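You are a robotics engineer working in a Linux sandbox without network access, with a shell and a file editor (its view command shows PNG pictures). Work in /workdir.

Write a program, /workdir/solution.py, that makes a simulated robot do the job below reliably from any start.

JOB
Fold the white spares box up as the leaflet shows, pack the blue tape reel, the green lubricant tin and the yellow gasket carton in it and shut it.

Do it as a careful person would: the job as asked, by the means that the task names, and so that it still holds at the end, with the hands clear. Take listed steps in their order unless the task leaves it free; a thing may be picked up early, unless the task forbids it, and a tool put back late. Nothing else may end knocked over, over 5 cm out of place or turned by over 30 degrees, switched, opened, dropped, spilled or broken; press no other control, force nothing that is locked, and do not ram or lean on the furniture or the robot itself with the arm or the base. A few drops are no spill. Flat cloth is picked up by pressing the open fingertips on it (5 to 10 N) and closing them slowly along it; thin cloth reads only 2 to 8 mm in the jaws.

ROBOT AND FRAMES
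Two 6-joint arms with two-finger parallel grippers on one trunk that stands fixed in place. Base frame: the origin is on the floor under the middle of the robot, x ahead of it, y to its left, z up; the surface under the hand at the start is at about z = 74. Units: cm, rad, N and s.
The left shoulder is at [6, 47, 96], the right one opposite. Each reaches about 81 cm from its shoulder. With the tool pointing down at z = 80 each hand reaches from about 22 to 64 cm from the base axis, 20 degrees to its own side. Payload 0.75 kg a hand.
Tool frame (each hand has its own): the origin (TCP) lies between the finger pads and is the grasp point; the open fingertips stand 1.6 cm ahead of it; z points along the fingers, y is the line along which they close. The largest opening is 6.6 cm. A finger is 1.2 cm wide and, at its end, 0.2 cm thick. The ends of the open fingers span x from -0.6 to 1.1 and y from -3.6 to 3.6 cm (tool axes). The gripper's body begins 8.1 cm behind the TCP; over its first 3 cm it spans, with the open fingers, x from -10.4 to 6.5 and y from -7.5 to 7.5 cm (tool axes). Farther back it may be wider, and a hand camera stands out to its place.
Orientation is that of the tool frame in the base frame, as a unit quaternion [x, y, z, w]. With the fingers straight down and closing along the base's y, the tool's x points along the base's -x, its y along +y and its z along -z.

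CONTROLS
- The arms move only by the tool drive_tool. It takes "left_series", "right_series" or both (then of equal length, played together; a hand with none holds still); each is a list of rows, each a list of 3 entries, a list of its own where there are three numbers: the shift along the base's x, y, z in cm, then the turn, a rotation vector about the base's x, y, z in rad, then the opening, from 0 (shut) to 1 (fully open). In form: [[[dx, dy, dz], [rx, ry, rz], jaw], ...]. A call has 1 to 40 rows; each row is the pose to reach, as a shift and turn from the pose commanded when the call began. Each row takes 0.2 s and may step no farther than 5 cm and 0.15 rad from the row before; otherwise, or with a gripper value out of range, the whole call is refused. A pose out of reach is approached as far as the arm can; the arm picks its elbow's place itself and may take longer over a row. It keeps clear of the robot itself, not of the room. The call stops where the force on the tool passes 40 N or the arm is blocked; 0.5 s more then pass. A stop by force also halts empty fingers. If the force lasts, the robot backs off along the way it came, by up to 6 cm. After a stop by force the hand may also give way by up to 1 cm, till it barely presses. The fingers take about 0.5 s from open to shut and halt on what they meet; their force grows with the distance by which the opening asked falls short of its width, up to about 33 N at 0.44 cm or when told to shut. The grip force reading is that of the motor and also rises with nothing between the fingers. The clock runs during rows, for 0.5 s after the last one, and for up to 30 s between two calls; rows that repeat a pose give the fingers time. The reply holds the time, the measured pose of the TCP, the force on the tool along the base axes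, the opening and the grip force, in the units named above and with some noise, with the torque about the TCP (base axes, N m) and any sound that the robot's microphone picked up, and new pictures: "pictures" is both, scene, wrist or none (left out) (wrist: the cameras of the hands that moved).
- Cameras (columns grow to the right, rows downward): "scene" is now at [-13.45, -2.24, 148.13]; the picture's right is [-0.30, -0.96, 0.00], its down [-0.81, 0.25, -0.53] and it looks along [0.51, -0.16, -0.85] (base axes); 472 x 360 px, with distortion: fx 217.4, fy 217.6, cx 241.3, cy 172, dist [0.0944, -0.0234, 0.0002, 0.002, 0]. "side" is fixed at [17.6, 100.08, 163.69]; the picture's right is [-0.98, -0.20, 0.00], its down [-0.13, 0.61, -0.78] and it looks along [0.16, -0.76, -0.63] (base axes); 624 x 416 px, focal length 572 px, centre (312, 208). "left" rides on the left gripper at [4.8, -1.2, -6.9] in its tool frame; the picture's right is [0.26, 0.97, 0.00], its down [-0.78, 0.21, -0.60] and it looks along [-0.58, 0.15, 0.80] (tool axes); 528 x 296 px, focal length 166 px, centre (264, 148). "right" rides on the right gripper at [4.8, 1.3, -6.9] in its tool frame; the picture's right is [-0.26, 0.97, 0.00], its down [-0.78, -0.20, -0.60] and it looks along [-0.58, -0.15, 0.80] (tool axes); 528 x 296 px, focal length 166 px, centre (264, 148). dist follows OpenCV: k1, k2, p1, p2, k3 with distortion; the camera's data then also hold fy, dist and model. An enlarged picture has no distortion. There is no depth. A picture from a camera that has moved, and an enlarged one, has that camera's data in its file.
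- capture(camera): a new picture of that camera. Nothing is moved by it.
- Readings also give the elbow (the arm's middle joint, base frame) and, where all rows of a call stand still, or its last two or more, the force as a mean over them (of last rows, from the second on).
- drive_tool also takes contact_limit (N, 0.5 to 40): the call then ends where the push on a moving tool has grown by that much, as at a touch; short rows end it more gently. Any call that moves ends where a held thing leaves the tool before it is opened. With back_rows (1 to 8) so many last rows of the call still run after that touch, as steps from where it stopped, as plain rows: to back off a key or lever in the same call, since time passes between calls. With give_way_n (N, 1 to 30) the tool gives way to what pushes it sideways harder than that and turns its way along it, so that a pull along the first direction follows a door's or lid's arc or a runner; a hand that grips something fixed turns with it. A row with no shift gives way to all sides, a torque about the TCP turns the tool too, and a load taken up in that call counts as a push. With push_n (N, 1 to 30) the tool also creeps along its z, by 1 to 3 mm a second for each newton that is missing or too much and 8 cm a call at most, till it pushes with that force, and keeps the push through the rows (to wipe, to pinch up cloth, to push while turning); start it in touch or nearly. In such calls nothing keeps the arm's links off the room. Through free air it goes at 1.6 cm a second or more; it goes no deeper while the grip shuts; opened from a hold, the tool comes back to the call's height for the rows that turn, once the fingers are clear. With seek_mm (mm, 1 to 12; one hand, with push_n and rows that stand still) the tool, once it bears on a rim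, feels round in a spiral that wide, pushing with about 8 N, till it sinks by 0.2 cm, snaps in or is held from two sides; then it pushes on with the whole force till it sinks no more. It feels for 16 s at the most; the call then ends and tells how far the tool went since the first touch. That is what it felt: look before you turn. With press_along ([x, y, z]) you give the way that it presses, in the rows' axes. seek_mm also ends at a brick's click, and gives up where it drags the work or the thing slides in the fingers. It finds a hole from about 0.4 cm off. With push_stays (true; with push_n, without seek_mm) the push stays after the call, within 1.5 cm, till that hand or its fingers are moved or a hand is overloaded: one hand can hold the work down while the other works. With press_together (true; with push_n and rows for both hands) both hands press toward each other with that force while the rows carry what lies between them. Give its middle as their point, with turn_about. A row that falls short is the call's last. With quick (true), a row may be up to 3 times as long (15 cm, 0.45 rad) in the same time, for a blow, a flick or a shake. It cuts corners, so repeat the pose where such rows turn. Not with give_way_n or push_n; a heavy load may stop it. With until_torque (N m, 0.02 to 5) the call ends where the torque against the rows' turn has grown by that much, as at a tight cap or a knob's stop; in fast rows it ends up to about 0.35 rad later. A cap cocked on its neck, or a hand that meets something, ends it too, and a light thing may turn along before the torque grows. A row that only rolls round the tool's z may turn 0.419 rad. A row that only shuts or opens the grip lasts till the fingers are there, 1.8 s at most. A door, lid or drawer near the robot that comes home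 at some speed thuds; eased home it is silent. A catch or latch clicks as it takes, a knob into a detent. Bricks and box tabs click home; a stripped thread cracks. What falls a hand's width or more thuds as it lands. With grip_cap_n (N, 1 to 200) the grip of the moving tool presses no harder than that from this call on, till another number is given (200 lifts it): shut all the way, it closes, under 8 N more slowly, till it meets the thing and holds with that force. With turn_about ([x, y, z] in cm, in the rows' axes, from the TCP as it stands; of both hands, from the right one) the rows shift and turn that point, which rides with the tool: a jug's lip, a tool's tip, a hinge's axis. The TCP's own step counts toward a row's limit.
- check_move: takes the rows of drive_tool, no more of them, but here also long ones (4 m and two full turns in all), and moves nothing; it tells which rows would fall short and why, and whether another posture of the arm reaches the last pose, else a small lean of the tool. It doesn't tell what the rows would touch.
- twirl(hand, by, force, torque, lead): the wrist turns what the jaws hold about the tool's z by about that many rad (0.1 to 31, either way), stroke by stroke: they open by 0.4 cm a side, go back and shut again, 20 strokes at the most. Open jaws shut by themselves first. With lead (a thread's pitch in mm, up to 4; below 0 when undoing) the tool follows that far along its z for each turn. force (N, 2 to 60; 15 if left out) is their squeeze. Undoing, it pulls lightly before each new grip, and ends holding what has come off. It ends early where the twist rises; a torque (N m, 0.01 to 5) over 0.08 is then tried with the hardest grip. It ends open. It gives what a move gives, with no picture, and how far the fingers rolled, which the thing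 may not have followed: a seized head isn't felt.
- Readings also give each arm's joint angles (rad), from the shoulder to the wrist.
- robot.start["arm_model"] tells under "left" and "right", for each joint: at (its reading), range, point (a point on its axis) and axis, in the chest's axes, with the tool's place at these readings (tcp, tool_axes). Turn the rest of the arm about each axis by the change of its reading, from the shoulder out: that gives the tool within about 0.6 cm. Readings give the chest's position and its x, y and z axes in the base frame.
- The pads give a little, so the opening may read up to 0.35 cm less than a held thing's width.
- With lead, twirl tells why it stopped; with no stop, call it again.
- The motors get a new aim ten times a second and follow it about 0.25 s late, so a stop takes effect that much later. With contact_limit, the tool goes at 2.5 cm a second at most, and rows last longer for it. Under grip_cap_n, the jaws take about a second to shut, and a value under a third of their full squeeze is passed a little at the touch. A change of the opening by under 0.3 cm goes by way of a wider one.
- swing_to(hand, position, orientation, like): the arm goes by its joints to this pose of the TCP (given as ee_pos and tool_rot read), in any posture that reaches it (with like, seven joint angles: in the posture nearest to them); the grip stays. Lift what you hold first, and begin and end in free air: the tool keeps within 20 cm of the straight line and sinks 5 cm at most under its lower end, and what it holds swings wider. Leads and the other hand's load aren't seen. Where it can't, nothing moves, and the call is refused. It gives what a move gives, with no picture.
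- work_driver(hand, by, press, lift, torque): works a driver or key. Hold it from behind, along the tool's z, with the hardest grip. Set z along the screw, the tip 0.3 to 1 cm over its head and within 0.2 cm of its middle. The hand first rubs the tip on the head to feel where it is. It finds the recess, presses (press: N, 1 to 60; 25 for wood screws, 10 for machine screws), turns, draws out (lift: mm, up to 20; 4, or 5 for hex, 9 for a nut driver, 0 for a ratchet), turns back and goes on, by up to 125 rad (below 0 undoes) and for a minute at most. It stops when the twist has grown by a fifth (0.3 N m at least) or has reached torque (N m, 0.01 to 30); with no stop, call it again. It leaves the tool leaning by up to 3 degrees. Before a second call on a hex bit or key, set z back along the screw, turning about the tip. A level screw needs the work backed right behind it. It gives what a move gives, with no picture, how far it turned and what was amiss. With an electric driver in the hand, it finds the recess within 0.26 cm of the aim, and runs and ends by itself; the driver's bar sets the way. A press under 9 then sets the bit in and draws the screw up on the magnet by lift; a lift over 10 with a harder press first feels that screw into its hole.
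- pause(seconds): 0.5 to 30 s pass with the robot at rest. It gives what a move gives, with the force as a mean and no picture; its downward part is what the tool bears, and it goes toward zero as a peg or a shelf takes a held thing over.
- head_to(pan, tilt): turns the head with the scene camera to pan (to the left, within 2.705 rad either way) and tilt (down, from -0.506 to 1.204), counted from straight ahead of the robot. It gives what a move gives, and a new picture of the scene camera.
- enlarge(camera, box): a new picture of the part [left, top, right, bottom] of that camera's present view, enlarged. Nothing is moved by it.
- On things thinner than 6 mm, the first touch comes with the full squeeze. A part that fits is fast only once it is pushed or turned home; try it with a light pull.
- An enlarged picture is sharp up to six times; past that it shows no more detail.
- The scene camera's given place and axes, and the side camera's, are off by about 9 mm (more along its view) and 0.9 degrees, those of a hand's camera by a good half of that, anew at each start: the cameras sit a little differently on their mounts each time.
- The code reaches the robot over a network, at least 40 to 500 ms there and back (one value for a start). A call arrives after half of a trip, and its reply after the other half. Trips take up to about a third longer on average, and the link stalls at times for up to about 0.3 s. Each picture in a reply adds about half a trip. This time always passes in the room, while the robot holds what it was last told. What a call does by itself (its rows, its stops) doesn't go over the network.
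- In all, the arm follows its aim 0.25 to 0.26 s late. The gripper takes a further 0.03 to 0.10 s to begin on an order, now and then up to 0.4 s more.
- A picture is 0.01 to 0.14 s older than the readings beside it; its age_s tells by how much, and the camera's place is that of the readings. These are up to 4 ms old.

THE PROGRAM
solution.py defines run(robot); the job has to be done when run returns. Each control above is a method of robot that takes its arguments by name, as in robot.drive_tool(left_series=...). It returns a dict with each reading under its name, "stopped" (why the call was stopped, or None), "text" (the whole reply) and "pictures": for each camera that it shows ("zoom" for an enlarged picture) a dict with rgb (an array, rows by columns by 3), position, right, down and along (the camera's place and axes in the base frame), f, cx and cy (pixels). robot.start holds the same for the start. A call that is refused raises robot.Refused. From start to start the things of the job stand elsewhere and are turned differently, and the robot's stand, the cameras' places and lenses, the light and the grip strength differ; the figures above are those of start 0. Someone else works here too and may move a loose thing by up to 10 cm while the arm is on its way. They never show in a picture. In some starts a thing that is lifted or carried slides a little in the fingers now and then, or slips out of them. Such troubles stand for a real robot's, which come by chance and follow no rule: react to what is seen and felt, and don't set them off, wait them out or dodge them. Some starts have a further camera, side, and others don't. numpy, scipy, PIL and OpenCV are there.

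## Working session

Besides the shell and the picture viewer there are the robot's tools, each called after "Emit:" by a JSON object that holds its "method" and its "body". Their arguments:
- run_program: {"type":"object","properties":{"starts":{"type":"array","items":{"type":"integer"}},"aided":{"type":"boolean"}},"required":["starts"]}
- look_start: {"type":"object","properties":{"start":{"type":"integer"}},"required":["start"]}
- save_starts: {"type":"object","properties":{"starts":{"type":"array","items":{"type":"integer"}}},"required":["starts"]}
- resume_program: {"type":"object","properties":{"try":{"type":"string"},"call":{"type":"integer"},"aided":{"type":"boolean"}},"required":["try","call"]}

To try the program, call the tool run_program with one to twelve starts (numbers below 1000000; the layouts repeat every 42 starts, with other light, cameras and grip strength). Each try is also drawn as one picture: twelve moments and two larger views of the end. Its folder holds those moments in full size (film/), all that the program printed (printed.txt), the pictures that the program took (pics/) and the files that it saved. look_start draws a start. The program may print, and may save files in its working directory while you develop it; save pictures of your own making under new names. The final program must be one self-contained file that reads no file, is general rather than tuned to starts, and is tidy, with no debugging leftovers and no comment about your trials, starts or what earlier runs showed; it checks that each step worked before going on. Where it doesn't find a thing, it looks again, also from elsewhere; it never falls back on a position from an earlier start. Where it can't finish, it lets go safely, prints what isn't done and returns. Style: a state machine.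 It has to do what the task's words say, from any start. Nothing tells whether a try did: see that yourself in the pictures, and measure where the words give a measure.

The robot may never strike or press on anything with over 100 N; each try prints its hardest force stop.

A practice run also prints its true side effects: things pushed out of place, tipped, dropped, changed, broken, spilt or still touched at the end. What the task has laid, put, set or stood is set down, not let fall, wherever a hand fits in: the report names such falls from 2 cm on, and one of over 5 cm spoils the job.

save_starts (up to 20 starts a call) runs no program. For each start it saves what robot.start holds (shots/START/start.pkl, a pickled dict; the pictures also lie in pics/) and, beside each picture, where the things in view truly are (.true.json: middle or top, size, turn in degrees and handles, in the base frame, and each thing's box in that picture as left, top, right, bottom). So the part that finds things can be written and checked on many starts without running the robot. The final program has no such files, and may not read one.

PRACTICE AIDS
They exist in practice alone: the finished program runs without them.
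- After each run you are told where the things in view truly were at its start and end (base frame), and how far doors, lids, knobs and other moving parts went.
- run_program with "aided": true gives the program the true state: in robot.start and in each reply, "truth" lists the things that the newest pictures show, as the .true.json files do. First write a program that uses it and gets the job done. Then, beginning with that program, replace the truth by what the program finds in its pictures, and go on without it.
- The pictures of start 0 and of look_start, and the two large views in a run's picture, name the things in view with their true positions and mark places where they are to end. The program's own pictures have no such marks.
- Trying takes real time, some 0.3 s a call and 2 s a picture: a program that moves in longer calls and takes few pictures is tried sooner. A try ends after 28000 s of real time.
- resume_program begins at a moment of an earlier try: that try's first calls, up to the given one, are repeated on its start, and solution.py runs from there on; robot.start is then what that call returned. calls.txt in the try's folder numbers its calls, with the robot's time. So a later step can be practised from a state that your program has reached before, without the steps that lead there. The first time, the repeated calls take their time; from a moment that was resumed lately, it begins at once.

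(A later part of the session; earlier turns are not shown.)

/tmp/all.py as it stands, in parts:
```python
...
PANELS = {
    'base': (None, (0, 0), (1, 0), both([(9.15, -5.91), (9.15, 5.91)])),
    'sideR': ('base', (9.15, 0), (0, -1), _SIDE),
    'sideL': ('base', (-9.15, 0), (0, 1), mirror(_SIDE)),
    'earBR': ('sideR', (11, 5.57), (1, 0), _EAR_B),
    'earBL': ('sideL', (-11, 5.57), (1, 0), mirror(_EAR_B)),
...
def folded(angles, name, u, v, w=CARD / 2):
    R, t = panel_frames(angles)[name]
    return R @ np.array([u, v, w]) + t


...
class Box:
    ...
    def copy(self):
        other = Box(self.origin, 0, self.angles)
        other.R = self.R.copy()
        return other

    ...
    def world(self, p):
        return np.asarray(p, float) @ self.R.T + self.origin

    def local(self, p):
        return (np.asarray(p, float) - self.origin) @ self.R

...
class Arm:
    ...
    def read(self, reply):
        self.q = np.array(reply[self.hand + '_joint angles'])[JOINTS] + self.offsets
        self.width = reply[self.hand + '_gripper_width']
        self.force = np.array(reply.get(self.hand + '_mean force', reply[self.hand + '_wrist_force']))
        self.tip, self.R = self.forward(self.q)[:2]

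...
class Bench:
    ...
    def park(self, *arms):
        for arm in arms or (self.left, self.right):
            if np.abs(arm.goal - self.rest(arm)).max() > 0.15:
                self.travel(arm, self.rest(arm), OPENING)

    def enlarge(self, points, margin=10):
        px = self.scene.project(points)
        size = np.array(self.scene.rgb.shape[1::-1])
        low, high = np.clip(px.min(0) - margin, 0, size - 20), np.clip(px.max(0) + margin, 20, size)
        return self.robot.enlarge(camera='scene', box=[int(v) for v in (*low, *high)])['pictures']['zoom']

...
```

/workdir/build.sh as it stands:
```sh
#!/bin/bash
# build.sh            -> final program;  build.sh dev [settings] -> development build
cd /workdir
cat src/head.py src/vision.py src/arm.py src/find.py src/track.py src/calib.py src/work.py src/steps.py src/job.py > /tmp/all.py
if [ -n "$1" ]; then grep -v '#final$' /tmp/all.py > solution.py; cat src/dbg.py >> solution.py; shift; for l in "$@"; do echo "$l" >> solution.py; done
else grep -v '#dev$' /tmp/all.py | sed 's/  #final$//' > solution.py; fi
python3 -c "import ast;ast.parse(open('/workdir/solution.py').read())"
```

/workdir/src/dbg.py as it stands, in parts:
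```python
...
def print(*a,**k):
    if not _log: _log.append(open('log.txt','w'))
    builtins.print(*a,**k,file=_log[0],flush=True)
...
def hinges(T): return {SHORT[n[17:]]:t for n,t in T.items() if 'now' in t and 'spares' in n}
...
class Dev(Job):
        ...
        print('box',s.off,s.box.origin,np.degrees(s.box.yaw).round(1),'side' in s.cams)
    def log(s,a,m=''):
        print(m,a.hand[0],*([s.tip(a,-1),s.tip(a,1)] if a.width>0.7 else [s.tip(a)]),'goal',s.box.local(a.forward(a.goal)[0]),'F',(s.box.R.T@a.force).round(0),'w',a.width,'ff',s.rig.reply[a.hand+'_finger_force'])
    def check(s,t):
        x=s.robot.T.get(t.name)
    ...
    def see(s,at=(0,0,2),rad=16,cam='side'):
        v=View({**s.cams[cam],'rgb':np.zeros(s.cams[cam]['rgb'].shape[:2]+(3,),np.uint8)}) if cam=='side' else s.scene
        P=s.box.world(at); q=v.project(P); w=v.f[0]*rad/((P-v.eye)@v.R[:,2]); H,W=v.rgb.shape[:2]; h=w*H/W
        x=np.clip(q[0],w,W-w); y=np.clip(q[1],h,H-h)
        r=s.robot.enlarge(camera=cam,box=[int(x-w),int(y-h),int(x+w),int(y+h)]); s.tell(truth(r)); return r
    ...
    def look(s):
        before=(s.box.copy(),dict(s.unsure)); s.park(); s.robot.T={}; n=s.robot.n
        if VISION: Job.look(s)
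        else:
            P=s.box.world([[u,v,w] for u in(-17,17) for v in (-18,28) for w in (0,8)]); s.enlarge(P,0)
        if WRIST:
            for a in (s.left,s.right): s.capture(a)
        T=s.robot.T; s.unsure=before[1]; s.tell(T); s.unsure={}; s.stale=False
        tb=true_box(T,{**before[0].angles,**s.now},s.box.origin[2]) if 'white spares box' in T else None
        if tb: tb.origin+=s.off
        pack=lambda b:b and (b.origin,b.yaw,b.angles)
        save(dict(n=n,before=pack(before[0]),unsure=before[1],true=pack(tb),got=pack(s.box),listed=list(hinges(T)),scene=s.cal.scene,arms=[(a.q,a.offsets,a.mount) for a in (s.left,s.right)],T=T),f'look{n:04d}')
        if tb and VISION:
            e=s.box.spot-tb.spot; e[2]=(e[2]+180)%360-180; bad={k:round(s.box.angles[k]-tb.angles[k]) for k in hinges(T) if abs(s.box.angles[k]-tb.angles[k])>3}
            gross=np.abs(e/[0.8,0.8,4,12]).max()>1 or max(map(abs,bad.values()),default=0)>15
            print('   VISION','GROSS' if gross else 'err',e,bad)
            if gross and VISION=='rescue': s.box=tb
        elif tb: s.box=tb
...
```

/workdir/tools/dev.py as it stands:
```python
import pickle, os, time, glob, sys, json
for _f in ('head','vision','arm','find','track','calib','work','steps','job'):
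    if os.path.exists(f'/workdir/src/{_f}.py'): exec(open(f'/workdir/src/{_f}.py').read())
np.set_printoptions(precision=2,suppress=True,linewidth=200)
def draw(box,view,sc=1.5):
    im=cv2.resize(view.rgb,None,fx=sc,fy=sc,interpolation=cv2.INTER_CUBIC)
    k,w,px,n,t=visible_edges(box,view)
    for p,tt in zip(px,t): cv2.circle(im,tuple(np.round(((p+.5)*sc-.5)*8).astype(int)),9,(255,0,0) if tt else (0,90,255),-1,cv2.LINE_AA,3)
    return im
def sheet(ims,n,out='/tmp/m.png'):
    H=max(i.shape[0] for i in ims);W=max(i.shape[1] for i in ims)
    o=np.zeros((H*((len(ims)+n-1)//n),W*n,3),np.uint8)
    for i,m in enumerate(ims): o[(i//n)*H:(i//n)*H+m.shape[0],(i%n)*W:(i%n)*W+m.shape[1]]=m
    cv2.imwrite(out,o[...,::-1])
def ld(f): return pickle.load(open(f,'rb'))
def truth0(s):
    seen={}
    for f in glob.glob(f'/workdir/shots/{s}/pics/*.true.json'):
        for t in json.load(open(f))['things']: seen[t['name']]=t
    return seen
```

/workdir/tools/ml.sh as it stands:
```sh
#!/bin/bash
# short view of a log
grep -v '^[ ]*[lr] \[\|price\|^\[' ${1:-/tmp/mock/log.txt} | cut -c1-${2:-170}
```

Emit:
{"method": "run_program", "body": {"starts": [0,9], "aided": true}}

```text
start 0: the program ran to its end; ended at 1123 s after 553 calls; force stops 0; side effects: none; picture: runs/081_start0/film.png
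truly, at the start (base frame, cm): white spares box middle [33.5, 11.3, 74.1], turned -81.0 degrees; blue tape reel middle [42.2, -10.7, 74.8], turned -2.0 degrees; white spares box inside top [33.7, 11.3, 74.3], turned -81.0 degrees; green lubricant tin middle [50.9, -6.8, 74.9], turned -97.0 degrees; yellow gasket carton middle [25.6, -13.5, 74.9], turned 143.0 degrees; white spares box back wall middle [41.5, 12.6, 74.1], turned to -0.0 degrees (shut 90.0, open 0.0); white spares box left back ear middle [39.6, 23.7, 74.1], turned to 0.0 degrees (shut 90.0, open 0.0); white spares box left side middle [31.7, 22.5, 74.1], turned to 0.0 degrees (shut 90.0, open 0.0); white spares box lid middle [48.9, 13.8, 74.1], turned to -0.0 degrees (shut 90.0, open 0.0); white spares box left lid wing middle [47.5, 24.0, 74.1], turned to 0.0 degrees (shut 90.0, open 0.0); white spares box front wall middle [25.5, 10.0, 74.1], turned to -0.0 degrees (shut 90.0, open 0.0); white spares box left front ear middle [23.5, 21.1, 74.1], turned to -0.0 degrees (shut 90.0, open 0.0); white spares box right back ear middle [43.2, 1.5, 74.1], turned to 0.0 degrees (shut 90.0, open 0.0); white spares box wall top middle [23.1, 9.6, 74.1], turned to -0.0 degrees (shut 90.0, open 0.0); white spares box right side middle [35.3, 0.1, 74.1], turned to 0.0 degrees (shut 90.0, open 0.0); black diffuser middle [36.1, -29.2, 75.2], turned -90.0 degrees
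truly, at the end (base frame, cm): white spares box middle [35.2, 8.3, 74.1], turned -90.0 degrees; blue tape reel middle [43.9, -16.6, 74.8], turned -6.0 degrees; white spares box inside top [35.4, 8.3, 74.3], turned -90.0 degrees; green lubricant tin middle [52.1, -19.9, 74.9], turned -109.0 degrees; yellow gasket carton middle [27.1, -19.4, 74.9], turned 133.0 degrees; clamp bridge middle [30.8, 40.0, 74.7], turned 0.0 degrees; clamp bridge middle [25.3, 40.0, 74.7], turned 0.0 degrees; black thumb knob middle [37.8, 36.8, 74.9], turned -90.0 degrees; black thumb knob middle [37.8, 43.2, 74.9], turned -90.0 degrees; cream impeller middle [27.3, -38.0, 75.0], turned -90.0 degrees; cream impeller middle [36.1, -38.0, 75.0], turned -73.0 degrees; black diffuser middle [27.3, -29.2, 75.2], turned -90.0 degrees; blue valve cap middle [45.0, 36.8, 75.7], turned -90.0 degrees; blue valve cap middle [45.0, 43.2, 75.7], turned -90.0 degrees; black diffuser middle [36.1, -29.2, 75.2], turned -90.0 degrees; cream impeller middle [44.9, -38.0, 75.0], turned -56.0 degrees
truly, parts that move: white spares box back wall turns from 90 (shut) to 0 (open) degrees: -0 at the start, -0 to 0.3 on the way, 0 at the end; white spares box left back ear turns from 90 (shut) to 0 (open) degrees: 0 at the start, 0 to 0.6 on the way, 0.4 at the end; white spares box left side turns from 90 (shut) to 0 (open) degrees: 0 at the start, 0 to 99.2 on the way, 50.5 at the end; white spares box lid turns from 90 (shut) to 0 (open) degrees: -0 at the start, -0.2 to -0 on the way, -0.1 at the end; white spares box left lid wing turns from 90 (shut) to 0 (open) degrees: 0 at the start, 0 to 0.2 on the way, 0.2 at the end; white spares box front wall turns from 90 (shut) to 0 (open) degrees: -0 at the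 start, -0 to 1 on the way, 0.1 at the end; white spares box left front ear turns from 90 (shut) to 0 (open) degrees: -0 at the start, -0 to 0.4 on the way, 0.2 at the end; white spares box right back ear turns from 90 (shut) to 0 (open) degrees: 0 at the start, 0 to 0.3 on the way, 0.1 at the end
sides real 988 survey1 clear4 sides28

start 9: the program ran to its end; ended at 1272 s after 536 calls; force stops 2, the hardest at 40 N; side effects: none; picture: runs/081_start9/film.png
truly, at the start (base frame, cm): white spares box middle [26.7, 20.2, 74.1], turned -79.0 degrees; blue tape reel middle [31.4, -0.1, 74.8], turned 138.0 degrees; white spares box inside top [26.9, 20.3, 74.3], turned -79.0 degrees; green lubricant tin middle [50.3, 8.0, 74.9], turned -45.0 degrees; yellow gasket carton middle [42.4, 0.0, 74.9], turned 90.0 degrees; white spares box right side middle [28.9, 9.1, 74.1], turned to 0.0 degrees (shut 90.0, open 0.0); white spares box right back ear middle [36.8, 10.7, 74.1], turned to 0.0 degrees (shut 90.0, open 0.0); black diffuser middle [31.1, -19.2, 75.2], turned -90.0 degrees; black diffuser middle [39.9, -19.2, 75.2], turned -90.0 degrees; white spares box right front ear middle [20.8, 7.6, 74.1], turned to -0.0 degrees (shut 90.0, open 0.0); white spares box left lid wing middle [40.3, 33.4, 74.1], turned to 0.0 degrees (shut 90.0, open 0.0); white spares box right lid wing middle [44.3, 13.2, 74.1], turned to 0.0 degrees (shut 90.0, open 0.0); blue valve cap middle [46.8, 46.8, 75.7], turned -90.0 degrees; blue valve cap middle [40.0, 46.8, 75.7], turned -90.0 degrees; black diffuser middle [22.3, -19.2, 75.2], turned -90.0 degrees; black diffuser middle [48.7, -19.2, 75.2], turned -90.0 degrees
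truly, at the end (base frame, cm): white spares box middle [32.8, 2.6, 74.2], turned -81.0 degrees; blue tape reel middle [51.7, -35.9, 74.8], turned 129.0 degrees; white spares box inside top [33.0, 2.6, 74.3], turned -81.0 degrees; green lubricant tin middle [28.9, -34.8, 74.9], turned -66.0 degrees; yellow gasket carton middle [57.1, -13.5, 74.9], turned 29.0 degrees; black thumb knob middle [32.8, 46.8, 74.9], turned -90.0 degrees; blue valve cap middle [40.0, 46.8, 75.7], turned -90.0 degrees; clamp bridge middle [25.8, 50.0, 74.7], turned 0.0 degrees; black thumb knob middle [32.8, 53.2, 74.9], turned -90.0 degrees; clamp bridge middle [20.3, 50.0, 74.7], turned 0.0 degrees; blue valve cap middle [40.0, 53.2, 75.7], turned -90.0 degrees; cream impeller middle [31.1, -28.0, 75.0], turned -73.0 degrees; blue valve cap middle [46.8, 46.8, 75.7], turned -90.0 degrees; cream impeller middle [39.9, -28.0, 75.0], turned -56.0 degrees; cream impeller middle [22.3, -28.0, 75.0], turned -90.0 degrees; blue valve cap middle [46.8, 53.2, 75.7], turned -90.0 degrees
truly, parts that move: white spares box right side turns from 90 (shut) to 0 (open) degrees: 0 at the start, 0 to 101.4 on the way, 55.9 at the end; white spares box right back ear turns from 90 (shut) to 0 (open) degrees: 0 at the start, 0 to 0.4 on the way, 0.1 at the end; white spares box right front ear turns from 90 (shut) to 0 (open) degrees: -0 at the start, -0.1 to 0.1 on the way, -0.1 at the end; white spares box left lid wing turns from 90 (shut) to 0 (open) degrees: 0 at the start, 0 to 0.3 on the way, 0.3 at the end; white spares box right lid wing turns from 90 (shut) to 0 (open) degrees: 0 at the start, 0 to 0.4 on the way, 0.4 at the end; white spares box left back ear turns from 90 (shut) to 0 (open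) degrees: 0 at the start, 0 to 0.4 on the way, 0.1 at the end; white spares box left side turns from 90 (shut) to 0 (open) degrees: 0 at the start, 0 to 71.2 on the way, 38.4 at the end; white spares box back wall turns from 90 (shut) to 0 (open) degrees: -0 at the start, -0 to 0.4 on the way, -0 at the end
sides real 1097 survey1 clear5 sides28
```

```bash
cd /workdir; grep -v 'price' runs/081_start0/log.txt | cut -c1-220 | sed -n 6,110p
```

```text
   thing yellow gasket carton [ 26.55 -12.99  74.22] [0.12, 0.38, 0.39] err [0.72 0.05] -4 local [ 23.17 -11.28   0.  ]
== clear call 26 t 110 real 93 spot [ 33.7  11.8 -80.2   0. ]
   move yellow gasket carton right 1.3 [ 26.55 -12.99  74.22] -> [ 27.5  -19.    74.22] spin -0.11 [-0.16  0.14 -0.98]
   thing yellow gasket carton [ 26.19 -13.01  74.22] [0.11, 0.38, 0.43] err [0.35 0.02] 1 local [ 23.14 -11.65   0.  ]
 r [ 21.57 -10.22   0.24] [ 24.44 -13.15   0.23] goal [ 23.07 -11.72   0.41] F [-0.  1.  3.] w 4.1 ff 9.5
 r [ 21.63 -10.16   2.43] [ 24.49 -13.1    2.42] goal [ 23.08 -11.73   2.41] F [-3.  3. -3.] w 4.1 ff 9.6
 r [28.14 -9.74  2.49] [ 30.38 -13.18   2.49] goal [ 29.17 -11.45   2.41] F [-0.  0.  1.] w 4.1 ff 9.9
 r [28.1  -9.66  1.53] [ 30.34 -13.09   1.54] goal [ 29.18 -11.43   1.61] F [ 1. -2. -2.] w 4.1 ff 9.5
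 r [28.06 -9.56  0.48] [ 30.28 -13.01   0.49] goal [ 29.17 -11.43   0.41] F [ 2. -3.  2.] w 4.1 ff 9.3
   thing yellow gasket carton [ 27.88 -18.96  74.22] [0.06, 0.38, 0.44] err [ 0.54 -0.03] 0 local [ 29.29 -10.99   0.  ]
   see 47 ([33.5, 11.3, 74.1], -81.0, 0) 
== clear call 47 t 141 real 117 spot [ 33.7  11.8 -81.    0. ]
   move blue tape reel right 0.4 [ 43.25 -10.16  74.22] -> [ 44.   -16.    74.22] spin -0.1 [ 0.  0. -1.]
   thing blue tape reel [ 42.6  -10.22  74.22] [0.12] err [0.17 0.02] 0 local [23.1   5.32  0.  ]
 r [25.58  5.6   0.29] [20.55  4.77  0.32] goal [23.11  5.31  0.3 ] F [ 3. -5.  2.] w 5.09 ff 9.8
 r [25.44  5.87  2.53] [20.43  4.98  2.56] goal [23.11  5.31  2.3 ] F [-5.  7. -2.] w 5.09 ff 10.0
 r [31.55  5.9   2.34] [26.47  5.49  2.35] goal [29.03  5.77  2.3 ] F [-1.  3. -1.] w 5.09 ff 9.8
 r [31.78  6.2   1.43] [26.71  5.77  1.39] goal [29.03  5.79  1.5 ] F [ 0. -2. -2.] w 5.09 ff 9.9
 r [31.56  6.43  0.64] [26.48  6.01  0.65] goal [29.04  5.78  0.3 ] F [-1.  1.  2.] w 5.09 ff 10.0
   thing blue tape reel [ 44.38 -16.2   74.22] [0.14] err [ 0.24 -0.06] 0 local [29.28  6.13  0.  ]
   see 73 ([33.5, 11.3, 74.1], -81.0, 0) 
== clear call 73 t 172 real 143 spot [ 33.7  11.8 -81.    0. ]
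   move green lubricant tin right 2.3 [51.63 -6.02 74.22] -> [ 53.   -19.    74.22] spin -0.19 [ 0.16  0.13 -0.98]
   thing green lubricant tin [51.52 -6.14 74.22] [0.13] err [0.38 0.2 ] 0 local [20.46 14.76  0.  ]
 r [22.33 15.75  0.13] [18.62 13.61  0.12] goal [20.42 14.83  0.41] F [ 1. -2.  2.] w 4.28 ff 9.5
 r [22.25 16.02  2.45] [18.54 13.88  2.48] goal [20.42 14.83  2.42] F [-6. 10. -3.] w 4.28 ff 9.9
 r [35.41 15.16  2.49] [31.37 13.77  2.48] goal [33.37 14.3   2.41] F [ 2. -5.  1.] w 4.28 ff 9.6
 r [35.43 14.82  1.45] [31.38 13.43  1.44] goal [33.37 14.29  1.61] F [-0.  2. -3.] w 4.28 ff 9.7
 r [35.34 15.12  0.65] [31.29 13.74  0.65] goal [33.38 14.29  0.42] F [ 1. -1.  2.] w 4.28 ff 9.5
   thing green lubricant tin [ 52.84 -19.26  74.22] [0.09] err [0.51 0.18] 0 local [33.63 14.02  0.  ]
   see 96 ([33.5, 11.3, 74.1], -81.0, 0) 
== clear call 96 t 203 real 169 spot [ 33.7  11.8 -81.    0. ]
== sides call 96 t 203 real 169 spot [ 33.7  11.8 -81.    0. ]
   lift sideR left 0.8 [7.52 0.   0.28] -1 0
 l [14.24  0.01  0.26] [ 7.76 -0.04  0.58] goal [10.81 -0.    0.09] F [ 1.  2. 30.] w 6.49 ff 0.0
 l [14.24  0.01  0.26] [ 7.76 -0.04  0.58] goal [10.81 -0.    0.09] F [ 1.  2. 30.] w 6.49 ff 0.0
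 l [13.87 -0.03  0.27] [ 8.43 -0.09  0.5 ] goal [10.81 -0.    0.09] F [ 1.  1. 27.] w 5.45 ff 12.4
 l [13.82  0.05  0.57] [ 8.41 -0.03  0.5 ] goal [11.15 -0.09  0.28] F [ 1.  2. 23.] w 5.41 ff 15.7
 l [13.7   0.03  1.26] [ 8.41 -0.04  0.51] goal [11.08 -0.09  0.65] F [ 5.  1. 20.] w 5.35 ff 13.6
 l [10.31 -0.03  0.92] [8.86 0.01 0.5 ] goal [10.93 -0.09  1.14] F [-4. -1. 24.] w 1.51 ff 0.5
   see 113 ([33.9, 9.5, 74.1], -79.0, 0) 
== sides call 113 t 235 real 197 spot [ 34.1  10.  -79.    0. ]
   lift sideR left 1.1 [ 7.52 -2.    0.28] -1 0
 l [14.41 -1.79  0.32] [ 7.89 -1.78  0.62] goal [10.81 -2.    0.09] F [-4. -0. 26.] w 6.53 ff 0.1
 l [14.41 -1.79  0.32] [ 7.89 -1.78  0.62] goal [10.81 -2.    0.09] F [-4. -0. 26.] w 6.53 ff 0.1
 l [13.93 -1.76  0.29] [ 8.54 -1.75  0.52] goal [10.81 -2.    0.09] F [ 5.  2. 28.] w 5.4 ff 12.0
 l [13.94 -1.8   0.49] [ 8.77 -1.83  0.5 ] goal [11.24 -1.75  0.28] F [ 1.  1. 24.] w 5.17 ff 15.0
 l [13.81 -1.88  1.19] [ 8.75 -1.9   0.48] goal [11.07 -1.75  0.64] F [ 6.  2. 21.] w 5.11 ff 13.2
 l [10.59 -1.89  0.84] [ 9.45 -1.86  0.49] goal [10.93 -1.76  1.11] F [-6. -3. 21.] w 1.19 ff 0.0
   see 129 ([34.1, 8.4, 74.1], -77.0, 0) 
== sides call 129 t 269 real 228 spot [ 34.3   8.9 -77.    0. ]
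   lift sideR left 1.8 [ 7.52 -2.    0.28] -1 0
 l [14.53 -2.09  0.27] [ 8.02 -2.11  0.52] goal [10.81 -2.    0.09] F [-2.  1. 31.] w 6.52 ff 0.0
 l [14.52 -2.09  0.28] [ 7.98 -2.12  0.65] goal [10.81 -2.    0.02] F [-9. -1. 27.] w 6.55 ff 0.1
 l [14.04 -2.07  0.33] [ 9.08 -2.12  0.56] goal [10.81 -2.    0.02] F [-1. -0. 25.] w 4.96 ff 16.1
 l [14.02 -2.02  0.59] [ 9.61 -2.07  0.56] goal [11.56 -2.12  0.28] F [ 5.  1. 22.] w 4.41 ff 14.7
 l [13.85 -2.17  1.16] [ 9.54 -2.18  0.5 ] goal [11.24 -2.12  0.58] F [12.  4. 16.] w 4.36 ff 14.1
 l [13.03 -2.44  1.83] [ 9.21 -2.33  0.53] goal [11.12 -2.12  0.98] F [12.  2. 17.] w 4.03 ff 15.3
 l [12.68 -2.49  2.59] [ 9.21 -2.34  0.63] goal [10.81 -2.12  1.28] F [10.  2. 15.] w 3.98 ff 13.6
   see 148 ([34.2, 8.7, 74.1], -79.0, 0) 
== sides call 148 t 308 real 261 spot [ 34.4   9.2 -79.    0. ]
   lift sideR left 1.4 [ 7.52 -2.    0.28] -1 0
 l [13.86 -2.06  0.3 ] [ 7.41 -2.02  0.69] goal [10.81 -2.    0.09] F [-7. -2. 29.] w 6.47 ff 0.1
 l [13.86 -2.06  0.3 ] [ 7.41 -2.02  0.69] goal [10.81 -2.    0.09] F [-7. -2. 29.] w 6.47 ff 0.1
 l [13.72 -2.1   0.3 ] [ 8.36 -2.08  0.54] goal [10.81 -2.    0.09] F [-2. -0. 27.] w 5.37 ff 15.3
 l [13.56 -2.09  0.56] [ 8.65 -2.09  0.52] goal [11.04 -2.08  0.28] F [ 4.  2. 21.] w 4.91 ff 14.5
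 l [12.86 -2.27  1.09] [ 9.05 -2.24  0.52] goal [10.76 -2.08  0.62] F [ 9.  2. 18.] w 3.85 ff 15.8
 l [11.76 -2.55  1.71] [ 8.15 -2.4   0.53] goal [10.15 -2.08  0.9 ] F [12.  3. 17.] w 3.8 ff 15.5
 l [11.41 -2.62  2.43] [ 8.09 -2.44  0.59] goal [ 9.98 -2.08  1.22] F [ 9.  2. 16.] w 3.79 ff 13.5
   see 166 ([34.0, 9.9, 74.1], -80.0, 0) 
== sides call 166 t 347 real 296 spot [ 34.2  10.4 -80.    0. ]
   lift sideR left 0.9 [7.52 0.   0.28] -1 0
 l [14.18  0.19  0.21] [7.63 0.1  0.55] goal [10.81 -0.    0.09] F [-8. -1. 24.] w 6.56 ff 0.1
 l [14.18  0.19  0.21] [7.63 0.1  0.55] goal [10.81 -0.    0.09] F [-8. -1. 24.] w 6.56 ff 0.1
 l [13.54  0.12  0.23] [8.45 0.04 0.47] goal [10.81 -0.    0.09] F [ 6.  3. 25.] w 5.1 ff 16.1
 l [12.97  0.03  0.56] [ 9.44 -0.01  0.5 ] goal [11.    0.04  0.28] F [-1.  1. 19.] w 3.53 ff 15.3
 l [12.1  -0.16  0.95] [ 8.66 -0.13  0.45] goal [10.17  0.04  0.52] F [11.  4. 16.] w 3.47 ff 16.6
   see 182 ([33.9, 10.9, 74.2], -80.0, 0) 
== sides call 182 t 380 real 328 spot [ 34.1  11.4 -80.    0. ]
   lift sideR left 0.8 [7.52 0.   0.28] -1 0
 l [14.28  0.02  0.25] [7.76 0.02 0.55] goal [10.81 -0.    0.09] F [-3.  0. 28.] w 6.53 ff 0.0
 l [14.28  0.02  0.25] [7.76 0.02 0.55] goal [10.81 -0.    0.09] F [-3.  0. 28.] w 6.53 ff 0.0
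 l [13.72 -0.04  0.23] [ 8.53 -0.07  0.45] goal [10.81 -0.    0.09] F [ 5.  3. 26.] w 5.19 ff 15.7
 l [13.02 -0.09  0.49] [ 9.47 -0.12  0.44] goal [11.13 -0.07  0.28] F [ 3.  3. 17.] w 3.55 ff 10.4
 l [12.34 -0.4   0.98] [ 8.94 -0.34  0.48] goal [10.26 -0.07  0.52] F [10.  3. 15.] w 3.44 ff 13.1
   see 198 ([33.8, 11.5, 74.1], -81.0, 0) 
== sides call 198 t 412 real 354 spot [ 34.  12. -81.   0.]
   lift sideR left 0.8 [7.52 0.   0.28] -1 0
 l [14.2  -0.18  0.24] [ 7.68 -0.13  0.54] goal [10.81 -0.    0.09] F [-3.  0. 26.] w 6.53 ff 0.1
 l [14.2  -0.18  0.24] [ 7.68 -0.13  0.54] goal [10.81 -0.    0.09] F [-3.  0. 26.] w 6.53 ff 0.1
 l [13.58 -0.26  0.28] [ 8.43 -0.23  0.51] goal [10.81 -0.    0.09] F [ 1.  1. 27.] w 5.15 ff 15.6
 l [12.9  -0.28  0.52] [ 9.37 -0.29  0.45] goal [11.01 -0.23  0.28] F [ 4.  3. 18.] w 3.53 ff 12.4
 l [12.16 -0.57  1.08] [ 8.82 -0.52  0.58] goal [10.15 -0.23  0.52] F [10.  3. 16.] w 3.38 ff 12.7
   see 214 ([33.7, 12.3, 74.1], -81.0, 0) 
== sides call 214 t 444 real 383 spot [ 33.9  12.8 -81.    0. ]
   lift sideR left 0.9 [7.52 0.   0.28] -1 0
 l [14.38  0.03  0.17] [ 7.91 -0.01  0.48] goal [10.81 -0.    0.09] F [-5. -2. 29.] w 6.48 ff 0.1
 l [14.38  0.03  0.17] [ 7.91 -0.01  0.48] goal [10.81 -0.    0.09] F [-5. -2. 29.] w 6.48 ff 0.1
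 l [13.6  -0.02  0.15] [ 8.67 -0.05  0.38] goal [10.81 -0.    0.09] F [ 5.  2. 29.] w 4.94 ff 12.3
 l [13.11 -0.03  0.48] [ 9.56 -0.06  0.44] goal [11.14 -0.05  0.28] F [ 1.  1. 20.] w 3.55 ff 12.7
 l [12.62 -0.13  1.01] [ 9.21 -0.1   0.51] goal [10.4  -0.05  0.52] F [12.  3. 16.] w 3.44 ff 13.6
   see 228 ([33.7, 12.7, 74.1], -81.0, 0) 
== sides call 228 t 474 real 408 spot [ 33.9  13.2 -81.    0. ]
   lift sideR left 0.9 [7.52 0.   0.28] -1 0
 l [14.27 -0.21  0.22] [ 7.75 -0.23  0.5 ] goal [10.81 -0.    0.09] F [-2.  1. 26.] w 6.52 ff 0.1
```

```bash
cd /workdir; cat > /tmp/a.py <<'E'
exec(open('/workdir/tools/dev.py').read())
for f in sorted(glob.glob('runs/081_start*/look*.pkl'))[::5]:
    L=ld(f); print(f[-20:],L['listed'],[n[:18] for n in L['T'] if 'spares' not in n])
E
python3 /tmp/a.py; ls runs/081_start0/pics | sed -n 30,50p; cat shots/31/pics/000_scene.true.json | head -c 900
```

```text
_start0/look0044.pkl [] ['blue tape reel', 'green lubricant ti', 'yellow gasket cart', 'clamp bridge', 'black thumb knob', 'cream impeller', 'black diffuser', 'blue valve cap']
_start0/look0145.pkl [] ['blue tape reel', 'green lubricant ti', 'yellow gasket cart', 'clamp bridge', 'black thumb knob', 'cream impeller', 'blue valve cap', 'black diffuser']
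_start0/look0225.pkl [] ['blue tape reel', 'green lubricant ti', 'yellow gasket cart', 'clamp bridge', 'black thumb knob', 'cream impeller', 'black diffuser', 'blue valve cap']
_start0/look0304.pkl [] ['blue tape reel', 'green lubricant ti', 'yellow gasket cart', 'clamp bridge', 'cream impeller', 'black thumb knob', 'black diffuser', 'blue valve cap']
_start0/look0394.pkl [] ['blue tape reel', 'green lubricant ti', 'yellow gasket cart', 'clamp bridge', 'cream impeller', 'black thumb knob', 'black diffuser', 'blue valve cap']
_start0/look0474.pkl [] ['blue tape reel', 'green lubricant ti', 'yellow gasket cart', 'clamp bridge', 'black thumb knob', 'cream impeller', 'blue valve cap', 'black diffuser']
_start9/look0040.pkl ['earBL', 'sideL', 'wingL'] ['blue tape reel', 'green lubricant ti', 'yellow gasket cart', 'black thumb knob', 'blue valve cap', 'clamp bridge', 'cream impeller']
_start9/look0145.pkl [] ['blue tape reel', 'green lubricant ti', 'yellow gasket cart', 'black thumb knob', 'blue valve cap', 'clamp bridge', 'cream impeller']
_start9/look0229.pkl [] ['blue tape reel', 'green lubricant ti', 'yellow gasket cart', 'black thumb knob', 'blue valve cap', 'clamp bridge', 'cream impeller']
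_start9/look0305.pkl [] ['blue tape reel', 'green lubricant ti', 'yellow gasket cart', 'black thumb knob', 'blue valve cap', 'clamp bridge', 'cream impeller']
_start9/look0378.pkl [] ['blue tape reel', 'green lubricant ti', 'yellow gasket cart', 'black thumb knob', 'blue valve cap', 'clamp bridge', 'cream impeller']
_start9/look0447.pkl [] ['blue tape reel', 'green lubricant ti', 'yellow gasket cart', 'black thumb knob', 'blue valve cap', 'clamp bridge', 'cream impeller']
_start9/look0523.pkl [] ['blue tape reel', 'green lubricant ti', 'yellow gasket cart', 'black thumb knob', 'blue valve cap', 'clamp bridge', 'cream impeller']
020_left.png
023_right.json
023_right.png
025_zoom.json
025_zoom.png
026_right.json
026_right.png
028_zoom.json
028_zoom.png
029_right.json
029_right.png
031_zoom.json
031_zoom.png
032_right.json
032_right.png
034_zoom.json
034_zoom.png
035_right.json
035_right.png
037_zoom.json
037_zoom.png
{"time_s": 0.0, "things": [{"name": "white spares box", "centre": [33.6, -0.5, 74.1], "size": [18.3, 11.8, 0.3], "yaw": -74.0, "tilt": 0, "foot_top_z": [74.0, 74.3], "box": [174, 190, 222, 231]}, {"name": "blue tape reel", "centre": [49.9, -18.2, 74.8], "size": [5.0, 5.0, 1.6], "yaw": -95.0, "tilt": 0, "foot_top_z": [74.0, 75.6], "box": [218, 168, 227, 177]}, {"name": "white spares box inside", "top": [33.7, -0.5, 74.3], "size": [15.6, 8.1], "yaw": -74.0}, {"name": "green lubricant tin", "centre": [34.8, -20.5, 74.9], "size": [4.4, 4.4, 1.7], "yaw": -124.0, "tilt": 0, "foot_top_z": [74.0, 75.7], "box": [232, 187, 241, 197]}, {"name": "yellow gasket carton", "centre": [58.3, -18.8, 74.9], "size": [6.2, 4.2, 1.8], "yaw": 120.0, "tilt": 0, "foot_top_z": [74.0, 75.8], "box": [212, 157, 225, 168]}, {"name": "black diffuser", "centre": [36.1, -34.2, 75.2], "size": [4.7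, 4.7, 2.4], "yaw": -90.0
```

```bash
cd /workdir; tools/ml.sh runs/081_start9/log.txt 150 | grep -v '^==' | sed -n 6,75p; tools/ml.sh runs/081_start0/log.txt 150 | grep -v '^==' | tail -22
```

```text
   move blue tape reel right 2.5 [32.32 -0.53 74.09] -> [ 51.5  -37.    74.09] spin -0.14 [ 0.  0. -1.]
   thing blue tape reel [31.78 -0.98 74.09] [0.18] err [-0.47 -0.23] 0 local [20.95  0.54  0.  ]
   thing blue tape reel [ 51.51 -37.    74.09] [0.11] err [-1.04 -0.44] 0 local [59.88 13.61  0.  ]
   see 43 ([26.7, 20.2, 74.1], -79.0, 0) 
   move yellow gasket carton right 4.7 [43.26 -0.73 74.09] -> [ 57.5  -14.5   74.09] spin -1.03 [ 0.01  0.21 -0.98]
   thing yellow gasket carton [42.93 -0.83 74.09] [0.05, 0.42, 0.39] err [-0.33 -0.17] -1 local [22.93 11.22  0.  ]
   thing yellow gasket carton [ 57.39 -14.58  74.09] [0.11, 0.36, 0.42] err [-0.56 -0.42] 0 local [39.17 22.8   0.  ]
   see 68 ([26.7, 20.2, 74.1], -79.0, 0) 
   move green lubricant tin left 14.5 [51.57  7.24 74.09] -> [29.   -8.5  74.09] spin -0.46 [ 0.11 -0.18 -0.98]
   thing green lubricant tin [51.03  6.66 74.09] [0.14] err [-0.12 -0.68] 0 local [17.11 20.6   0.  ]
   thing green lubricant tin [28.88 -8.07 74.09] [0.12] err [-0.47 -0.21] 0 local [27.36 -3.95  0.  ]
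   see 91 ([26.7, 20.2, 74.1], -79.0, 0) 
   move green lubricant tin right 3.8 [28.88 -8.07 74.09] -> [ 29.   -35.5   74.09] spin 0.12 [ 0.  0. -1.]
   thing green lubricant tin [28.98 -7.98 74.09] [0.06] err [-0.38 -0.12] 0 local [27.29 -3.84  0.  ]
   thing green lubricant tin [ 28.93 -35.52  74.09] [0.04] err [-0.82 -0.06] 0 local [54.32 -9.13  0.  ]
   see 114 ([26.7, 20.2, 74.1], -79.0, 0) 
   see 130 ([34.2, 5.7, 74.1], -78.0, 0) 
   lift sideR right 3.6 [ 7.52 -2.    0.28] 1 0
   see 148 ([33.9, 5.8, 74.1], -78.0, 0) 
   lift sideR right 3.5 [ 7.52 -2.    0.28] 1 0
   see 166 ([33.5, 6.8, 74.2], -80.0, 0) 
   lift sideL left 0.2 [-7.52  0.    0.28] 1 0
   see 182 ([33.6, 6.3, 74.1], -79.0, 0) 
   lift sideL left 0.2 [-7.52  0.    0.28] 1 0
   STOP 195 stopped in row 2 (left hand): the force on the tool passed its limit at 40 N (the readings are from after the 
   see 200 ([34.3, 5.5, 74.1], -77.0, 0) 
   lift sideR right 3.1 [ 7.52 -2.    0.28] 1 0
   see 217 ([34.0, 6.4, 74.1], -79.0, 0) 
   lift sideL left 0.2 [-7.52  0.    0.28] 1 0
   see 232 ([34.1, 5.9, 74.1], -79.0, 0) 
   lift sideR right 4.2 [ 7.52 -2.    0.28] 1 0
   STOP 241 stopped in row 10 (right hand): the force on the tool passed its limit at 40 N (the readings are from after th
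   see 248 ([34.0, 6.3, 74.2], -80.0, 0) 
   lift sideL left 0.2 [-7.52  0.    0.28] 1 0
   see 264 ([33.9, 6.2, 74.2], -81.0, 0) 
   lift sideL left 0.2 [-7.52  0.    0.28] 1 0
   see 277 ([33.8, 5.8, 74.1], -82.0, 0) 
   lift sideR right 4.0 [ 7.52 -2.    0.28] 1 0
   see 293 ([33.6, 6.1, 74.2], -82.0, 0) 
   lift sideL left 0.2 [-7.52  0.    0.28] 1 0
   see 308 ([33.6, 6.0, 74.1], -82.0, 0) 
   lift sideR right 4.6 [ 7.52 -2.    0.28] 1 0
   see 323 ([33.6, 6.6, 74.2], -83.0, 0) 
   lift sideL left 0.2 [-7.52  0.    0.28] 1 0
   see 337 ([33.4, 6.2, 74.2], -84.0, 0) 
   lift sideL left 0.2 [-7.52  0.    0.28] 1 0
   see 353 ([33.5, 5.9, 74.2], -84.0, 0) 
   lift sideR right 4.8 [ 7.52 -2.    0.28] 1 0
   see 368 ([33.5, 6.9, 74.1], -85.0, 0) 
   lift sideL left 0.2 [-7.52  0.    0.28] 1 0
   see 381 ([33.5, 6.8, 74.1], -85.0, 0) 
   lift sideL left 0.2 [-7.52  0.    0.28] 1 0
   see 395 ([33.4, 6.4, 74.2], -85.0, 0) 
   lift sideL left 0.2 [-7.52  0.    0.28] 1 0
   see 408 ([33.3, 6.2, 74.1], -85.0, 0) 
   lift sideL left 0.2 [-7.52  0.    0.28] 1 0
   see 424 ([33.5, 6.0, 74.1], -85.0, 0) 
   lift sideL left 0.2 [-7.52  0.    0.28] 1 0
   see 437 ([33.4, 5.7, 74.2], -85.0, 0) 
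   lift sideR right 4.3 [ 7.52 -2.    0.28] -1 0
   see 450 ([33.3, 4.6, 74.2], -83.0, 0) 
   lift sideR right 1.7 [ 7.52 -2.    0.28] -1 0
   see 466 ([33.1, 3.9, 74.2], -81.0, 0) 
   lift sideR right 1.1 [ 7.52 -2.    0.28] -1 0
   see 482 ([33.3, 4.3, 74.2], -82.0, 0) 
   lift sideR right 1.4 [ 7.52 -2.    0.28] -1 0
   see 496 ([32.9, 3.1, 74.1], -81.0, 0) 
   lift sideR right 0.8 [ 7.52 -2.    0.28] -1 0
   see 510 ([32.8, 1.9, 74.2], -80.0, 0) 
   lift sideL left 0.3 [-7.52  0.    0.28] 1 0
   lift sideL left 0.2 [-7.52  0.    0.28] 1 0
   see 397 ([33.7, 7.0, 74.2], -86.0, 0) 
   lift sideR left 2.0 [ 7.52 -2.    0.28] -1 0
   see 413 ([33.8, 7.8, 74.2], -87.0, 0) 
   lift sideR left 1.3 [ 7.52 -2.    0.28] -1 0
   see 430 ([34.0, 7.7, 74.1], -87.0, 0) 
   lift sideR left 1.4 [ 7.52 -2.    0.28] -1 0
   see 446 ([34.1, 8.1, 74.1], -88.0, 0) 
   lift sideR left 1.2 [ 7.52 -2.    0.28] -1 0
   see 463 ([34.3, 8.0, 74.1], -88.0, 0) 
   lift sideR left 1.2 [ 7.52 -2.    0.28] -1 0
   see 477 ([34.4, 8.0, 74.1], -88.0, 0) 
   lift sideR left 1.3 [ 7.52 -2.    0.28] -1 0
   see 492 ([34.6, 8.8, 74.2], -89.0, 0) 
   lift sideR left 1.0 [ 7.52 -2.    0.28] -1 0
   see 509 ([34.7, 8.3, 74.2], -88.0, 0) 
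   lift sideR left 1.2 [ 7.52 -2.    0.28] -1 0
   see 526 ([34.9, 8.1, 74.1], -89.0, 0) 
   lift sideR left 1.3 [ 7.52 -2.    0.28] -1 0
   see 540 ([35.0, 8.5, 74.1], -90.0, 0) 
   lift sideR left 1.1 [ 7.52 -2.    0.28] -1 0
Not done: fold the sides up; fold the ears in; crease the front wall; roll the front wall home; fold the back wall up; fold the wings and the tuck fla
```

```bash
cd /workdir; python3 - <<'E'
s=open('src/dbg.py').read()
s=s.replace("""        before=(s.box.copy(),dict(s.unsure)); s.park(); s.robot.T={}; n=s.robot.n
""","""        before=(s.box.copy(),dict(s.unsure)); s.robot.T={}
        if s.unsure and s.off is not None:
            for k in list(s.unsure)*2:
                if k not in hinges(s.robot.T):
                    P=s.box.world(folded(s.box.angles,k,*np.mean(PANELS[k][3],0))); s.enlarge(P+[[3,3,3],[-3,-3,-3],[3,-3,3],[-3,3,3]],4)
                if k not in hinges(s.robot.T) and 'side' in s.cams: s.see(s.box.local(P),6)
        s.park(); n=s.robot.n
""")
s=s.replace("""        if WRIST:
""","""        if WRIST and s.unsure:
""").replace("        if WRIST and s.unsure:","        if WRIST and before[1]:")
s=s.replace("def log(s,a,m=''):\n","def log(s,a,m=''):\n        s.now.update({k:h['now'] for k,h in hinges(s.robot.T).items()})\n") if 0 else s
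open('src/dbg.py','w').write(s)
E
./build.sh dev; grep -n "def look" -A16 src/dbg.py
```

```text
47:    def look(s):
48-        before=(s.box.copy(),dict(s.unsure)); s.robot.T={}
49-        if s.unsure and s.off is not None:
50-            for k in list(s.unsure)*2:
51-                if k not in hinges(s.robot.T):
52-                    P=s.box.world(folded(s.box.angles,k,*np.mean(PANELS[k][3],0))); s.enlarge(P+[[3,3,3],[-3,-3,-3],[3,-3,3],[-3,3,3]],4)
53-                if k not in hinges(s.robot.T) and 'side' in s.cams: s.see(s.box.local(P),6)
54-        s.park(); n=s.robot.n
55-        if VISION: Job.look(s)
56-        else:
57-            P=s.box.world([[u,v,w] for u in(-17,17) for v in (-18,28) for w in (0,8)]); s.enlarge(P,0)
58-        if WRIST and before[1]:
59-            for a in (s.left,s.right): s.capture(a)
60-        T=s.robot.T; s.unsure=before[1]; s.tell(T); s.unsure={}; s.stale=False
61-        tb=true_box(T,{**before[0].angles,**s.now},s.box.origin[2]) if 'white spares box' in T else None
62-        if tb: tb.origin+=s.off
63-        pack=lambda b:b and (b.origin,b.yaw,b.angles)
```

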